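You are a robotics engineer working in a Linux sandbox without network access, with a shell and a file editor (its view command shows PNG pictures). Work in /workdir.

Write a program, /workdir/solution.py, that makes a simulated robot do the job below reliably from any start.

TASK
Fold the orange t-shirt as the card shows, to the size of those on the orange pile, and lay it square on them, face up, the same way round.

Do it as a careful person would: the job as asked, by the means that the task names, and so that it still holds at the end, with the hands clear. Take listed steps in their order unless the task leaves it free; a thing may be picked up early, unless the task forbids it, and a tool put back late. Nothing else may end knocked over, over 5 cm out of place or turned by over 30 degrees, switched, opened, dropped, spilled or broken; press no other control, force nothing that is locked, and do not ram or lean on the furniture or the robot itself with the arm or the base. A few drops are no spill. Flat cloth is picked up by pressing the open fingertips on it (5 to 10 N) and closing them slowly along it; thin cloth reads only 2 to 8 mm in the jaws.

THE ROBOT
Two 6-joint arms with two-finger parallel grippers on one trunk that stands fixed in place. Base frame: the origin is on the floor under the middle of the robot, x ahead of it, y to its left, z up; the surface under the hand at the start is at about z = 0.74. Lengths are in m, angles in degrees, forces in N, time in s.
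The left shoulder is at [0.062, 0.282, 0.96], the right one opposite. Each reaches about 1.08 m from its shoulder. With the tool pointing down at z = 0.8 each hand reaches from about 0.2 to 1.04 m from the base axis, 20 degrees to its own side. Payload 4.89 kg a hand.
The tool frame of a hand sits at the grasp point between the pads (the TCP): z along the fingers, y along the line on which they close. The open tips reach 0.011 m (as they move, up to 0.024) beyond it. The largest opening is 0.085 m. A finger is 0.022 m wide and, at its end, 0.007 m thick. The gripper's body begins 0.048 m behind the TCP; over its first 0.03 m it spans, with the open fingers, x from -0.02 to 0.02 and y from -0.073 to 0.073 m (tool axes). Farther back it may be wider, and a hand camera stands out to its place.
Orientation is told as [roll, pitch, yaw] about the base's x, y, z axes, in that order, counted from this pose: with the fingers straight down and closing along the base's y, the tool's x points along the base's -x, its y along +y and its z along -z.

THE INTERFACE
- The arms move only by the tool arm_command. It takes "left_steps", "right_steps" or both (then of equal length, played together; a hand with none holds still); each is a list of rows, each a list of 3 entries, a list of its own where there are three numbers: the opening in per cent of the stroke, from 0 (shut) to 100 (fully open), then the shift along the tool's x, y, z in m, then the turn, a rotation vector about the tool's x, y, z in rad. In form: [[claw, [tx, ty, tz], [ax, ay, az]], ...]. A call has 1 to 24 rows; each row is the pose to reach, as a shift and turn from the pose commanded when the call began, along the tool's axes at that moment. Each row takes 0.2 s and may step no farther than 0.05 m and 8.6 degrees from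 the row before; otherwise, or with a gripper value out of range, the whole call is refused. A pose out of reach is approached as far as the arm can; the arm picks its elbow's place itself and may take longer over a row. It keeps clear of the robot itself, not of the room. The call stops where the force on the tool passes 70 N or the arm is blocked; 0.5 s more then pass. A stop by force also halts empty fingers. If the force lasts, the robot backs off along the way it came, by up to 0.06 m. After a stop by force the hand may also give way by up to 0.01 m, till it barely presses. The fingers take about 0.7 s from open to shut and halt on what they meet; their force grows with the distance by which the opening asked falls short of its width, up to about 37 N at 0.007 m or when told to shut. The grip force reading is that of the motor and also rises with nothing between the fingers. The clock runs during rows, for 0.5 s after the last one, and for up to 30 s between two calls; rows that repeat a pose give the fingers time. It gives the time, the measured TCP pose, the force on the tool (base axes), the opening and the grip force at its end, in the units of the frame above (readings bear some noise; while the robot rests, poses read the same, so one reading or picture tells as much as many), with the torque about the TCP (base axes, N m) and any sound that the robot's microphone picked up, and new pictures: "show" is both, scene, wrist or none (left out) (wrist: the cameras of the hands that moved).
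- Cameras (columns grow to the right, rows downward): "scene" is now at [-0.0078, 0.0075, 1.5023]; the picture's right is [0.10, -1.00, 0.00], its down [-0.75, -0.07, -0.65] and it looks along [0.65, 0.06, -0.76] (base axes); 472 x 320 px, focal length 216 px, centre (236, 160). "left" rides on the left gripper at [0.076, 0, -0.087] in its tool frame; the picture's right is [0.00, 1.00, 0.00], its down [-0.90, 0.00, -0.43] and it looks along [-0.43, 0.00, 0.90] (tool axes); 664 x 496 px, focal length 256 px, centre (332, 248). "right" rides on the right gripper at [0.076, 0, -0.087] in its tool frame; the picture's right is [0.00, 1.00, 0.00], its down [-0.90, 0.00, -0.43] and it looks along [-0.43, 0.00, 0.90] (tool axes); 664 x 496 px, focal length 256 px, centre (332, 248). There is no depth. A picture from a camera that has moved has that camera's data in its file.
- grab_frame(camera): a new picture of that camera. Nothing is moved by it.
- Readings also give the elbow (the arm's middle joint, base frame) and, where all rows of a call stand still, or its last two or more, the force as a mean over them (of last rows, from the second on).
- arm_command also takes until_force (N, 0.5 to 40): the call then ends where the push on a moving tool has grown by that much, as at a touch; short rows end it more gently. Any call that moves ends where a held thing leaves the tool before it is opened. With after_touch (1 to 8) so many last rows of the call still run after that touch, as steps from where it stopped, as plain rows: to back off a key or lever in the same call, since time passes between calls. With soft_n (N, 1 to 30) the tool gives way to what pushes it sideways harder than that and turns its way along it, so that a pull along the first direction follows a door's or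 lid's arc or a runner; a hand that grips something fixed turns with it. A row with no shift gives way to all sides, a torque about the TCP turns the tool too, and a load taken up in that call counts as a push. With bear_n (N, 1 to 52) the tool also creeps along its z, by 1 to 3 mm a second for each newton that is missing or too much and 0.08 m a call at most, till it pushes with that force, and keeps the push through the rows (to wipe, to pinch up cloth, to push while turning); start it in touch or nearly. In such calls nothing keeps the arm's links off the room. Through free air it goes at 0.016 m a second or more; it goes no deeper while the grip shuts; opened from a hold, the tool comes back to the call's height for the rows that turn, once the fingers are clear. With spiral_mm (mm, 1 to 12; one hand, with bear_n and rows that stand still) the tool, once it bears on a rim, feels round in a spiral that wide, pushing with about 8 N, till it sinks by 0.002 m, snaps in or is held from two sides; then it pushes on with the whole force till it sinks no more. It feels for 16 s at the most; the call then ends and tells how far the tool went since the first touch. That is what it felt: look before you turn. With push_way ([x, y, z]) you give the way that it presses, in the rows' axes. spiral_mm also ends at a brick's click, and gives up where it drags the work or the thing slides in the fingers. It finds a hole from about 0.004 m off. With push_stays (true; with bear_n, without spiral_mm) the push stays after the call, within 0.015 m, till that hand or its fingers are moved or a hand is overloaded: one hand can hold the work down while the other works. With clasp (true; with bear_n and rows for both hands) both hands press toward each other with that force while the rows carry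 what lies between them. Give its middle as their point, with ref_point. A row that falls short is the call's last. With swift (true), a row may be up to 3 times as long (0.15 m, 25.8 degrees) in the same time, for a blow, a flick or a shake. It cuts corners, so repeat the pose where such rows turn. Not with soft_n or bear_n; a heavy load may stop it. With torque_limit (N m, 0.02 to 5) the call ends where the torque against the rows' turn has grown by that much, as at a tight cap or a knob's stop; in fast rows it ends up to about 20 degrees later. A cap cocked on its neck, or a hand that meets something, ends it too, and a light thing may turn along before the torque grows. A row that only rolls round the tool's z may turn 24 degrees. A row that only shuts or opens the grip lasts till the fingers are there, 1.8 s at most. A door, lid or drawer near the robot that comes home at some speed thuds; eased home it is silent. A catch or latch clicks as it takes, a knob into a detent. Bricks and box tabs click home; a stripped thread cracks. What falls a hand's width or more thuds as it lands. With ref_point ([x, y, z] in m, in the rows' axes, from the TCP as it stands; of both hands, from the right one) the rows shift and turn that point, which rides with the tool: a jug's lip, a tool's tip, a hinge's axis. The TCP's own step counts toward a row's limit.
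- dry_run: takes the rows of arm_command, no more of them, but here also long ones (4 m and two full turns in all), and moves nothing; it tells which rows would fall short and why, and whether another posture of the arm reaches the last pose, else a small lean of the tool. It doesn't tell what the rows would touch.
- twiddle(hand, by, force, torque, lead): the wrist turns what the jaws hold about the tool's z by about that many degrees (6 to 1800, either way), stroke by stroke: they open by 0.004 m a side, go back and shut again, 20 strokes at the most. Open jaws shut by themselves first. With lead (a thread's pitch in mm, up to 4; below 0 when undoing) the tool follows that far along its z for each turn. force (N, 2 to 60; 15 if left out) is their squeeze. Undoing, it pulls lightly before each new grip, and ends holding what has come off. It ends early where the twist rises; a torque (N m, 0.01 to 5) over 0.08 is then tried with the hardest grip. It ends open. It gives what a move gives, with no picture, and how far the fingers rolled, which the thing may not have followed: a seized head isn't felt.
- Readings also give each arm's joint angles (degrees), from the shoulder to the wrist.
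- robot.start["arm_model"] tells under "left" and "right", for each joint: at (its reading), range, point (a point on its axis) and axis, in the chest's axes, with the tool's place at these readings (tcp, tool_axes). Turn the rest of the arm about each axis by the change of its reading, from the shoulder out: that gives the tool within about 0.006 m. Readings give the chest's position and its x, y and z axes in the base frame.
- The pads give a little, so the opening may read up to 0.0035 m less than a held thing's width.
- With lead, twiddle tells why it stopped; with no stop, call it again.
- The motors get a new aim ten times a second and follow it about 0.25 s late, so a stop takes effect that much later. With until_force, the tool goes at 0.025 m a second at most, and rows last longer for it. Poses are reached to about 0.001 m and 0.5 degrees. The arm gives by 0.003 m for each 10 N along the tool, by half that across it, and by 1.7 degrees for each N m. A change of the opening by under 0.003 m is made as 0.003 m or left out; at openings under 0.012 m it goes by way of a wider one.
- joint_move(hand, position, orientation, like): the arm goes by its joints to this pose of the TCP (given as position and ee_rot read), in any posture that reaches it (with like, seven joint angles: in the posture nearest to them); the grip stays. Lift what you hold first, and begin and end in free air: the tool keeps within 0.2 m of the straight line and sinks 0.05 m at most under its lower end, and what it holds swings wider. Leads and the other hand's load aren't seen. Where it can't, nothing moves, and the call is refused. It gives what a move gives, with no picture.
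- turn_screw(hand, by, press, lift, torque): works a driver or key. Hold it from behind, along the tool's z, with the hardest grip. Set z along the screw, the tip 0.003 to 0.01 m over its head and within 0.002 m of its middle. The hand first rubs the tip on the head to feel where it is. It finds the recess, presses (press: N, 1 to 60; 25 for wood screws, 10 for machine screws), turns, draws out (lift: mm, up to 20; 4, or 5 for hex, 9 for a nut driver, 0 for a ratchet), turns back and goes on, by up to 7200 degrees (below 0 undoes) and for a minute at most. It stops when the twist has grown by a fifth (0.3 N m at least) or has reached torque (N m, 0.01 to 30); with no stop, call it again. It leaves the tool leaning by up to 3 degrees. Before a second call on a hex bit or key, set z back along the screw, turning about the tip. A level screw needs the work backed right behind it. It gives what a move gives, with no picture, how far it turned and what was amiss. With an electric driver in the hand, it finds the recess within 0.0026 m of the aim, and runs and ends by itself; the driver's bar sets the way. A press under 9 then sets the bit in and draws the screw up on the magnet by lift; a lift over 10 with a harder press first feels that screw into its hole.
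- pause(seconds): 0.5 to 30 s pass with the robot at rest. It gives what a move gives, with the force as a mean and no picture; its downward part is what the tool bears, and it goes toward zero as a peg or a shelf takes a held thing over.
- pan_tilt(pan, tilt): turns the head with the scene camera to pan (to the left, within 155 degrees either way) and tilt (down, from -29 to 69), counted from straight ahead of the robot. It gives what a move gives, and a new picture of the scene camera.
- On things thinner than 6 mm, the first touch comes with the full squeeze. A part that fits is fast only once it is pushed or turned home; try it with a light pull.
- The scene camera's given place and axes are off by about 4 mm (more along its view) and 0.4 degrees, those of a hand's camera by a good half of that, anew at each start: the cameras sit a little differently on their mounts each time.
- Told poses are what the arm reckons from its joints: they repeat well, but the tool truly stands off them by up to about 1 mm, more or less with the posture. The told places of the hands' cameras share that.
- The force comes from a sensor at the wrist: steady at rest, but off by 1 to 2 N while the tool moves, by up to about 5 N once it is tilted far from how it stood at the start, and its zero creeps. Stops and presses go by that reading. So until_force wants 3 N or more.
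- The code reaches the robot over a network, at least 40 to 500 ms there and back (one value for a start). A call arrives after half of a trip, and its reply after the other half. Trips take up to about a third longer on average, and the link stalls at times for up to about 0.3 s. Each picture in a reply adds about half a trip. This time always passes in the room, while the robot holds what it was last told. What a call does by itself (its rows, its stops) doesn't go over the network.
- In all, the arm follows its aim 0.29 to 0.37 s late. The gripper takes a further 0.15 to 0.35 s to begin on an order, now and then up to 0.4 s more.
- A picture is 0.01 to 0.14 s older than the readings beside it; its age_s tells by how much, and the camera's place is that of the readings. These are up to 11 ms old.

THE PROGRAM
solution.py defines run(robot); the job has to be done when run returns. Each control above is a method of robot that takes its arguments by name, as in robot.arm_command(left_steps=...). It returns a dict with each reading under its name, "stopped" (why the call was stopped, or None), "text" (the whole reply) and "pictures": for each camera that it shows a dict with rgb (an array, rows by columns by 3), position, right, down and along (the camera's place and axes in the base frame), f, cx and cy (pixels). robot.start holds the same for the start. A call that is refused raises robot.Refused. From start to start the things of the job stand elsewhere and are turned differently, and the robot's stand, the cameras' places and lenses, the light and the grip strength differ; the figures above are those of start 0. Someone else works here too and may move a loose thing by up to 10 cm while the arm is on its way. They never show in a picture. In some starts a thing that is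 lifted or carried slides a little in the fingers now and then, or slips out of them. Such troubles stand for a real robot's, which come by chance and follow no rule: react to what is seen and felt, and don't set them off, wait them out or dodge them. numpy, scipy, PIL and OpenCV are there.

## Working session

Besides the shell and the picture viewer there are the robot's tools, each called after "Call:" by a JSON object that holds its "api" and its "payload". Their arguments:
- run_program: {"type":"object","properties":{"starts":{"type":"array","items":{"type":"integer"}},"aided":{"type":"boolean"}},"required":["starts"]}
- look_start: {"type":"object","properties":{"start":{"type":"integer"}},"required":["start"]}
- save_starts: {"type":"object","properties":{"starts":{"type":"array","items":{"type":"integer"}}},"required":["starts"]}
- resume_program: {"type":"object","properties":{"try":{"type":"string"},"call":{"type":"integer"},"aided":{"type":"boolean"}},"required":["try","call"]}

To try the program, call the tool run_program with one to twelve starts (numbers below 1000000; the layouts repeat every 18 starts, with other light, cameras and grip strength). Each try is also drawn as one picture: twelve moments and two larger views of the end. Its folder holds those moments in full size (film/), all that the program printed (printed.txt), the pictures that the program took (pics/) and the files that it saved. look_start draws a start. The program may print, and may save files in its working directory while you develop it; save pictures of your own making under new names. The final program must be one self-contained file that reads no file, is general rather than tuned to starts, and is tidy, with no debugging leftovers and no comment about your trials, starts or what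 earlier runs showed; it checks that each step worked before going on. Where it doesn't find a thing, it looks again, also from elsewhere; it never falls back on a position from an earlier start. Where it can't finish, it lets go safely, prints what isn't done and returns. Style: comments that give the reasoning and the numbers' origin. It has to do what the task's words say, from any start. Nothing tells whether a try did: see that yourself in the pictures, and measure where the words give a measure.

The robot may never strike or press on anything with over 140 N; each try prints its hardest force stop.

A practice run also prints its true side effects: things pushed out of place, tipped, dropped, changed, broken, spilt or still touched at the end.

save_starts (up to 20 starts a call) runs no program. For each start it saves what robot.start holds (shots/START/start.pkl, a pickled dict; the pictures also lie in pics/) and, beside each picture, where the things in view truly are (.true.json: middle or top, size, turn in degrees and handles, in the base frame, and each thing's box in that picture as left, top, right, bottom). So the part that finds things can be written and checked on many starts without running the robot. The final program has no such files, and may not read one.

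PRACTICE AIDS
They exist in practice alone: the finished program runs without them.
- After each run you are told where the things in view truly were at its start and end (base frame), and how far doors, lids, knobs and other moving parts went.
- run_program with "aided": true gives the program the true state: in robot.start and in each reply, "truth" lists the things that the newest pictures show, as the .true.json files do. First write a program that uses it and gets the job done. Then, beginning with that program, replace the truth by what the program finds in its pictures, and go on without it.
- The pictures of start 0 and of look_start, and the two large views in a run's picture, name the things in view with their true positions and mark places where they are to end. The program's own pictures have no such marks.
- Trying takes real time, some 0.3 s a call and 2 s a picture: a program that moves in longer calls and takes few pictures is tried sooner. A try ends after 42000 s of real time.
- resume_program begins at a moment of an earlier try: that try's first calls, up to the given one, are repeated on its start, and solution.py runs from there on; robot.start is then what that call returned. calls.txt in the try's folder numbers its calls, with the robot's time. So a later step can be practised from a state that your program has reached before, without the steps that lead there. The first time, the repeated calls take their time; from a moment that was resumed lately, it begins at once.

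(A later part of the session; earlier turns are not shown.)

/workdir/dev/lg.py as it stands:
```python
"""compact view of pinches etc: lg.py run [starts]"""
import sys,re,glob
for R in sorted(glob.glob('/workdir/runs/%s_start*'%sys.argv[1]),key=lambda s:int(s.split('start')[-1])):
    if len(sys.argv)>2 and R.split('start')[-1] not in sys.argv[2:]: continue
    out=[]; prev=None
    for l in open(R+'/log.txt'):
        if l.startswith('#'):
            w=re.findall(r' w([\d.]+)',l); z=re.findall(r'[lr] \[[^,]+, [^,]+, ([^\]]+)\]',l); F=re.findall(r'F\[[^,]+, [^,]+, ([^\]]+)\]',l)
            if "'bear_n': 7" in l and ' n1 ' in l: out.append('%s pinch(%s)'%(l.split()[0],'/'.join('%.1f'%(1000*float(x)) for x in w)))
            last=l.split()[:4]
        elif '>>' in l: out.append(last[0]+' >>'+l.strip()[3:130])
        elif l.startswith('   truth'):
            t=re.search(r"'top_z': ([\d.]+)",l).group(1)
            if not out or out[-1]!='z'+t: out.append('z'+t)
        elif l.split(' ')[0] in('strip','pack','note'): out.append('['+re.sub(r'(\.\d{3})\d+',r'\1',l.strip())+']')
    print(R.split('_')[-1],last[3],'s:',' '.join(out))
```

Call:
{"api": "run_program", "payload": {"starts": [36,37,38,39,40,41,42,43,44,45,46,47], "aided": true}}

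```text
start 36: the program ran to its end; ended at 184 s after 81 calls; force stops 0; side effects: none; picture: runs/024_start36/film.png
truly, at the start (base frame, m): orange t-shirt middle [0.636, 0.08, 0.751], its own corners (two of the hem, then the upper outer ends) [[0.534, 0.212, 0.742], [0.478, -0.074, 0.742], [0.702, -0.138, 0.741], [0.622, 0.257, 0.741]], the middle of its top edge [0.808, 0.122, 0.742], 54% lying open; teal lantern rib middle [0.732, 0.598, 0.81], turned -180.0 degrees; folded orange t-shirt middle [0.584, -0.321, 0.771], turned -86.0 degrees; folded orange t-shirt middle [0.597, -0.325, 0.75], turned -88.0 degrees; teal lantern rib middle [0.732, 0.636, 0.81], turned -180.0 degrees; lantern stem middle [0.53, 0.616, 0.808], turned -90.0 degrees; teal lantern rib middle [0.732, 0.674, 0.81], turned -180.0 degrees; folding card middle [0.87, -0.339, 0.842], turned -100.0 degrees; teal lantern rib middle [0.732, 0.712, 0.81], turned -180.0 degrees; rib rack middle [0.735, 0.674, 0.75], turned -90.0 degrees; stem holder middle [0.53, 0.674, 0.748], turned -90.0 degrees; teal lantern rib middle [0.732, 0.75, 0.81], turned -180.0 degrees
truly, at the end (base frame, m): orange t-shirt middle [0.57, -0.32, 0.796], its own corners (two of the hem, then the upper outer ends) [[0.695, -0.248, 0.788], [0.687, -0.402, 0.788], [0.597, -0.275, 0.802], [0.579, -0.366, 0.796]], the middle of its top edge [0.684, -0.304, 0.786], 27% lying open; folded orange t-shirt middle [0.584, -0.321, 0.771], turned -86.0 degrees; folded orange t-shirt middle [0.597, -0.325, 0.75], turned -88.0 degrees; folding card middle [0.87, -0.339, 0.842], turned -100.0 degrees

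start 37: the program ran to its end; ended at 210 s after 82 calls; force stops 0; side effects: none; picture: runs/024_start37/film.png
truly, at the start (base frame, m): orange t-shirt middle [0.668, -0.044, 0.751], its own corners (two of the hem, then the upper outer ends) [[0.551, 0.075, 0.742], [0.529, -0.215, 0.742], [0.758, -0.253, 0.741], [0.632, 0.13, 0.741]], the middle of its top edge [0.834, 0.018, 0.742], 54% lying open; folded orange t-shirt middle [0.623, -0.496, 0.771], turned -97.0 degrees; folded orange t-shirt middle [0.632, -0.51, 0.75], turned -99.0 degrees; folding card middle [0.879, -0.483, 0.842], turned -89.0 degrees; lantern stem middle [0.53, 0.466, 0.808], turned -90.0 degrees; teal lantern rib middle [0.732, 0.448, 0.81], turned -180.0 degrees
truly, at the end (base frame, m): orange t-shirt middle [0.609, -0.489, 0.796], its own corners (two of the hem, then the upper outer ends) [[0.722, -0.462, 0.791], [0.716, -0.58, 0.791], [0.63, -0.454, 0.792], [0.622, -0.541, 0.787]], the middle of its top edge [0.728, -0.489, 0.788], 28% lying open; folded orange t-shirt middle [0.623, -0.496, 0.771], turned -97.0 degrees; folded orange t-shirt middle [0.632, -0.51, 0.75], turned -99.0 degrees; folding card middle [0.879, -0.483, 0.842], turned -89.0 degrees

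start 38: the program ran to its end; ended at 238 s after 84 calls; force stops 0; side effects: none; picture: runs/024_start38/film.png
truly, at the start (base frame, m): orange t-shirt middle [0.621, -0.095, 0.751], its own corners (two of the hem, then the upper outer ends) [[0.519, 0.038, 0.742], [0.462, -0.248, 0.742], [0.685, -0.314, 0.741], [0.607, 0.082, 0.741]], the middle of its top edge [0.793, -0.054, 0.742], 54% lying open; folded orange t-shirt middle [0.6, -0.489, 0.771], turned -88.0 degrees; folded orange t-shirt middle [0.61, -0.495, 0.75], turned -91.0 degrees; lantern stem middle [0.53, 0.466, 0.808], turned -90.0 degrees; folding card middle [0.851, -0.498, 0.842], turned -87.0 degrees; teal lantern rib middle [0.732, 0.448, 0.81], turned -180.0 degrees; teal lantern rib middle [0.732, 0.486, 0.81], turned -180.0 degrees
truly, at the end (base frame, m): orange t-shirt middle [0.578, -0.483, 0.793], its own corners (two of the hem, then the upper outer ends) [[0.72, -0.427, 0.792], [0.724, -0.539, 0.792], [0.587, -0.446, 0.794], [0.593, -0.53, 0.791]], the middle of its top edge [0.678, -0.47, 0.801], 29% lying open; folded orange t-shirt middle [0.6, -0.489, 0.771], turned -88.0 degrees; folded orange t-shirt middle [0.61, -0.495, 0.75], turned -91.0 degrees; folding card middle [0.851, -0.498, 0.842], turned -87.0 degrees

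start 39: the program ran to its end; ended at 185 s after 81 calls; force stops 0; side effects: none; picture: runs/024_start39/film.png
truly, at the start (base frame, m): orange t-shirt middle [0.698, 0.018, 0.751], its own corners (two of the hem, then the upper outer ends) [[0.65, 0.178, 0.742], [0.495, -0.069, 0.742], [0.68, -0.209, 0.741], [0.748, 0.188, 0.741]], the middle of its top edge [0.874, -0.005, 0.742], 54% lying open; folded orange t-shirt middle [0.584, -0.383, 0.771], turned -92.0 degrees; folded orange t-shirt middle [0.593, -0.393, 0.75], turned -94.0 degrees; teal lantern rib middle [0.732, 0.498, 0.81], turned -180.0 degrees; lantern stem middle [0.53, 0.516, 0.808], turned -90.0 degrees; teal lantern rib middle [0.732, 0.536, 0.81], turned -180.0 degrees; folding card middle [0.852, -0.467, 0.842], turned -88.0 degrees; teal lantern rib middle [0.732, 0.574, 0.81], turned -180.0 degrees; teal lantern rib middle [0.732, 0.612, 0.81], turned -180.0 degrees; rib rack middle [0.735, 0.574, 0.75], turned -90.0 degrees; stem holder middle [0.53, 0.574, 0.748], turned -90.0 degrees
truly, at the end (base frame, m): orange t-shirt middle [0.563, -0.385, 0.793], its own corners (two of the hem, then the upper outer ends) [[0.714, -0.315, 0.789], [0.707, -0.444, 0.797], [0.552, -0.353, 0.792], [0.57, -0.44, 0.791]], the middle of its top edge [0.667, -0.373, 0.789], 29% lying open; folded orange t-shirt middle [0.584, -0.383, 0.771], turned -92.0 degrees; folded orange t-shirt middle [0.593, -0.393, 0.75], turned -94.0 degrees; folding card middle [0.852, -0.467, 0.842], turned -88.0 degrees

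start 40: the program ran to its end; ended at 205 s after 81 calls; force stops 0; side effects: none; picture: runs/024_start40/film.png
truly, at the start (base frame, m): orange t-shirt middle [0.691, -0.023, 0.751], its own corners (two of the hem, then the upper outer ends) [[0.613, 0.125, 0.742], [0.509, -0.147, 0.742], [0.718, -0.249, 0.741], [0.707, 0.154, 0.741]], the middle of its top edge [0.868, -0.011, 0.742], 54% lying open; folding card middle [0.895, -0.405, 0.842], turned -91.0 degrees; folded orange t-shirt middle [0.623, -0.459, 0.771], turned -78.0 degrees; folded orange t-shirt middle [0.637, -0.458, 0.75], turned -81.0 degrees; teal lantern rib middle [0.732, 0.498, 0.81], turned -180.0 degrees; lantern stem middle [0.53, 0.516, 0.808], turned -90.0 degrees; teal lantern rib middle [0.732, 0.536, 0.81], turned -180.0 degrees; teal lantern rib middle [0.732, 0.574, 0.81], turned -180.0 degrees; stem holder middle [0.53, 0.574, 0.748], turned -90.0 degrees; teal lantern rib middle [0.732, 0.612, 0.81], turned -180.0 degrees; rib rack middle [0.735, 0.574, 0.75], turned -90.0 degrees; teal lantern rib middle [0.732, 0.65, 0.81], turned -180.0 degrees
truly, at the end (base frame, m): orange t-shirt middle [0.61, -0.46, 0.794], its own corners (two of the hem, then the upper outer ends) [[0.721, -0.351, 0.792], [0.752, -0.5, 0.784], [0.608, -0.419, 0.791], [0.647, -0.489, 0.793]], the middle of its top edge [0.721, -0.438, 0.79], 28% lying open; folded orange t-shirt middle [0.623, -0.459, 0.771], turned -78.0 degrees; folded orange t-shirt middle [0.637, -0.458, 0.75], turned -81.0 degrees; folding card middle [0.895, -0.405, 0.842], turned -91.0 degrees

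start 41: the program ran to its end; ended at 159 s after 65 calls; force stops 0; side effects: camp tee is still touched; picture: runs/024_start41/film.png
truly, at the start (base frame, m): orange t-shirt middle [0.666, 0.007, 0.751], its own corners (two of the hem, then the upper outer ends) [[0.588, 0.155, 0.742], [0.483, -0.116, 0.742], [0.691, -0.219, 0.741], [0.682, 0.184, 0.741]], the middle of its top edge [0.842, 0.018, 0.742], 54% lying open; folded orange t-shirt middle [0.589, -0.372, 0.771], turned -91.0 degrees; lantern stem middle [0.53, 0.516, 0.808], turned -90.0 degrees; folded orange t-shirt middle [0.598, -0.381, 0.75], turned -94.0 degrees; teal lantern rib middle [0.732, 0.498, 0.81], turned -180.0 degrees; teal lantern rib middle [0.732, 0.536, 0.81], turned -180.0 degrees; folding card middle [0.856, -0.459, 0.842], turned -86.0 degrees; stem holder middle [0.53, 0.574, 0.748], turned -90.0 degrees; teal lantern rib middle [0.732, 0.574, 0.81], turned -180.0 degrees; teal lantern rib middle [0.732, 0.612, 0.81], turned -180.0 degrees; rib rack middle [0.735, 0.574, 0.75], turned -90.0 degrees
truly, at the end (base frame, m): orange t-shirt middle [0.671, 0.072, 0.757], its own corners (two of the hem, then the upper outer ends) [[0.868, 0.123, 0.851], [0.893, 0.092, 0.754], [0.573, 0.109, 0.761], [0.576, 0.018, 0.774]], the middle of its top edge [0.459, 0.066, 0.742], 45% lying open; teal lantern rib middle [0.732, 0.498, 0.81], turned -180.0 degrees; teal lantern rib middle [0.732, 0.536, 0.81], turned -180.0 degrees; teal lantern rib middle [0.732, 0.574, 0.81], turned -180.0 degrees; folded orange t-shirt middle [0.589, -0.372, 0.771], turned -91.0 degrees; folding card middle [0.856, -0.459, 0.842], turned -86.0 degrees
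ERR Trouble('a hand was stopped on its way or could not reach')

start 42: the program ran to its end; ended at 105 s after 42 calls; force stops 0; side effects: camp tee is still touched; picture: runs/024_start42/film.png
truly, at the start (base frame, m): orange t-shirt middle [0.657, 0.009, 0.751], its own corners (two of the hem, then the upper outer ends) [[0.533, 0.12, 0.742], [0.53, -0.171, 0.742], [0.761, -0.194, 0.741], [0.611, 0.18, 0.741]], the middle of its top edge [0.819, 0.081, 0.742], 54% lying open; folded orange t-shirt middle [0.587, -0.451, 0.771], turned -93.0 degrees; folded orange t-shirt middle [0.596, -0.462, 0.75], turned -96.0 degrees; folding card middle [0.848, -0.395, 0.842], turned -89.0 degrees; lantern stem middle [0.53, 0.516, 0.808], turned -90.0 degrees; teal lantern rib middle [0.732, 0.498, 0.81], turned -180.0 degrees
truly, at the end (base frame, m): orange t-shirt middle [0.672, 0.102, 0.748], its own corners (two of the hem, then the upper outer ends) [[0.899, 0.225, 0.752], [0.916, 0.155, 0.761], [0.56, 0.099, 0.767], [0.576, 0.001, 0.77]], the middle of its top edge [0.469, 0.022, 0.742], 51% lying open; teal lantern rib middle [0.732, 0.498, 0.81], turned -180.0 degrees; teal lantern rib middle [0.732, 0.536, 0.81], turned -180.0 degrees; teal lantern rib middle [0.732, 0.574, 0.81], turned -180.0 degrees; rib rack middle [0.735, 0.574, 0.75], turned -90.0 degrees; teal lantern rib middle [0.732, 0.612, 0.81], turned -180.0 degrees; folded orange t-shirt middle [0.587, -0.451, 0.771], turned -93.0 degrees
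ERR Trouble('a hand was stopped on its way or could not reach')

start 43: the program ran to its end; ended at 215 s after 81 calls; force stops 0; side effects: none; picture: runs/024_start43/film.png
truly, at the start (base frame, m): orange t-shirt middle [0.634, -0.062, 0.751], its own corners (two of the hem, then the upper outer ends) [[0.531, 0.069, 0.742], [0.478, -0.218, 0.742], [0.702, -0.28, 0.741], [0.618, 0.115, 0.741]], the middle of its top edge [0.806, -0.018, 0.742], 54% lying open; folded orange t-shirt middle [0.628, -0.55, 0.771], turned -90.0 degrees; folded orange t-shirt middle [0.637, -0.558, 0.75], turned -93.0 degrees; folding card middle [0.875, -0.481, 0.842], turned -89.0 degrees; lantern stem middle [0.53, 0.416, 0.808], turned -90.0 degrees; teal lantern rib middle [0.732, 0.398, 0.81], turned -180.0 degrees
truly, at the end (base frame, m): orange t-shirt middle [0.6, -0.552, 0.799], its own corners (two of the hem, then the upper outer ends) [[0.706, -0.508, 0.786], [0.692, -0.642, 0.784], [0.623, -0.517, 0.794], [0.621, -0.592, 0.787]], the middle of its top edge [0.71, -0.553, 0.784], 25% lying open; folded orange t-shirt middle [0.628, -0.55, 0.771], turned -90.0 degrees; folded orange t-shirt middle [0.637, -0.558, 0.75], turned -93.0 degrees; folding card middle [0.875, -0.481, 0.842], turned -89.0 degrees

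start 44: the program ran to its end; ended at 223 s after 80 calls; force stops 0; side effects: none; picture: runs/024_start44/film.png
truly, at the start (base frame, m): orange t-shirt middle [0.682, 0.01, 0.751], its own corners (two of the hem, then the upper outer ends) [[0.602, 0.157, 0.742], [0.502, -0.117, 0.742], [0.712, -0.215, 0.741], [0.696, 0.187, 0.741]], the middle of its top edge [0.859, 0.025, 0.742], 54% lying open; folded orange t-shirt middle [0.589, -0.38, 0.771], turned -92.0 degrees; folded orange t-shirt middle [0.598, -0.389, 0.75], turned -94.0 degrees; lantern stem middle [0.53, 0.516, 0.808], turned -90.0 degrees; teal lantern rib middle [0.732, 0.498, 0.81], turned -180.0 degrees; folding card middle [0.847, -0.446, 0.842], turned -90.0 degrees; teal lantern rib middle [0.732, 0.536, 0.81], turned -180.0 degrees
truly, at the end (base frame, m): orange t-shirt middle [0.572, -0.378, 0.794], its own corners (two of the hem, then the upper outer ends) [[0.705, -0.336, 0.788], [0.715, -0.423, 0.79], [0.569, -0.353, 0.797], [0.579, -0.453, 0.792]], the middle of its top edge [0.682, -0.393, 0.791], 26% lying open; folded orange t-shirt middle [0.589, -0.38, 0.771], turned -92.0 degrees; folded orange t-shirt middle [0.598, -0.389, 0.75], turned -94.0 degrees; folding card middle [0.847, -0.446, 0.842], turned -90.0 degrees

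start 45: the program ran to its end; ended at 20 s after 9 calls; force stops 0; side effects: camp tee is still touched; picture: runs/024_start45/film.png
truly, at the start (base frame, m): orange t-shirt middle [0.682, 0.113, 0.751], its own corners (two of the hem, then the upper outer ends) [[0.553, 0.219, 0.742], [0.563, -0.072, 0.742], [0.795, -0.085, 0.741], [0.628, 0.282, 0.741]], the middle of its top edge [0.84, 0.193, 0.742], 54% lying open; folded orange t-shirt middle [0.596, -0.308, 0.771], turned -91.0 degrees; folded orange t-shirt middle [0.605, -0.318, 0.75], turned -94.0 degrees; teal lantern rib middle [0.732, 0.598, 0.81], turned -180.0 degrees; lantern stem middle [0.53, 0.616, 0.808], turned -90.0 degrees; folding card middle [0.863, -0.253, 0.842], turned -86.0 degrees; teal lantern rib middle [0.732, 0.636, 0.81], turned -180.0 degrees
truly, at the end (base frame, m): orange t-shirt middle [0.654, 0.617, 0.878], its own corners (two of the hem, then the upper outer ends) [[0.532, 0.58, 0.774], [0.635, 0.401, 0.743], [0.776, 0.438, 1.008], [0.609, 0.861, 1.009]], the middle of its top edge [0.735, 0.661, 0.91], 42% lying open; teal lantern rib middle [0.732, 0.75, 0.81], turned -180.0 degrees; teal lantern rib middle [0.732, 0.602, 0.81], turned -180.0 degrees; teal lantern rib middle [0.732, 0.712, 0.81], turned -180.0 degrees; teal lantern rib middle [0.732, 0.636, 0.81], turned -180.0 degrees; teal lantern rib middle [0.732, 0.674, 0.81], turned -180.0 degrees; lantern stem middle [0.53, 0.616, 0.808], turned -90.0 degrees; stem holder middle [0.53, 0.674, 0.748], turned -90.0 degrees; rib rack middle [0.735, 0.674, 0.75], turned -90.0 degrees
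ERR Trouble('a hand was stopped on its way or could not reach')

start 46: the program ran to its end; ended at 183 s after 80 calls; force stops 0; side effects: none; picture: runs/024_start46/film.png
truly, at the start (base frame, m): orange t-shirt middle [0.637, -0.089, 0.751], its own corners (two of the hem, then the upper outer ends) [[0.542, 0.049, 0.742], [0.47, -0.234, 0.742], [0.69, -0.31, 0.741], [0.632, 0.089, 0.741]], the middle of its top edge [0.811, -0.056, 0.742], 54% lying open; folded orange t-shirt middle [0.579, -0.465, 0.771], turned -90.0 degrees; folded orange t-shirt middle [0.589, -0.473, 0.75], turned -93.0 degrees; folding card middle [0.875, -0.462, 0.842], turned -89.0 degrees; lantern stem middle [0.53, 0.466, 0.808], turned -90.0 degrees; teal lantern rib middle [0.732, 0.448, 0.81], turned -180.0 degrees; teal lantern rib middle [0.732, 0.486, 0.81], turned -180.0 degrees
truly, at the end (base frame, m): orange t-shirt middle [0.56, -0.456, 0.795], its own corners (two of the hem, then the upper outer ends) [[0.686, -0.373, 0.783], [0.66, -0.545, 0.792], [0.593, -0.409, 0.795], [0.569, -0.499, 0.786]], the middle of its top edge [0.682, -0.448, 0.783], 28% lying open; folded orange t-shirt middle [0.579, -0.465, 0.771], turned -90.0 degrees; folded orange t-shirt middle [0.589, -0.473, 0.75], turned -93.0 degrees; folding card middle [0.875, -0.462, 0.842], turned -89.0 degrees

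start 47: the program ran to its end; ended at 193 s after 79 calls; force stops 0; side effects: none; picture: runs/024_start47/film.png
truly, at the start (base frame, m): orange t-shirt middle [0.686, 0.032, 0.751], its own corners (two of the hem, then the upper outer ends) [[0.609, 0.18, 0.742], [0.503, -0.091, 0.742], [0.711, -0.194, 0.741], [0.703, 0.209, 0.741]], the middle of its top edge [0.862, 0.043, 0.742], 54% lying open; folded orange t-shirt middle [0.628, -0.371, 0.771], turned -87.0 degrees; folded orange t-shirt middle [0.639, -0.377, 0.75], turned -89.0 degrees; folding card middle [0.887, -0.436, 0.842], turned -89.0 degrees; teal lantern rib middle [0.732, 0.498, 0.81], turned -180.0 degrees; teal lantern rib middle [0.732, 0.536, 0.81], turned -180.0 degrees; lantern stem middle [0.53, 0.516, 0.808], turned -90.0 degrees; teal lantern rib middle [0.732, 0.574, 0.81], turned -180.0 degrees
truly, at the end (base frame, m): orange t-shirt middle [0.611, -0.374, 0.794], its own corners (two of the hem, then the upper outer ends) [[0.746, -0.314, 0.794], [0.759, -0.425, 0.783], [0.601, -0.341, 0.794], [0.609, -0.428, 0.79]], the middle of its top edge [0.719, -0.367, 0.79], 28% lying open; folded orange t-shirt middle [0.628, -0.371, 0.771], turned -87.0 degrees; folded orange t-shirt middle [0.639, -0.377, 0.75], turned -89.0 degrees; folding card middle [0.887, -0.436, 0.842], turned -89.0 degrees
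```

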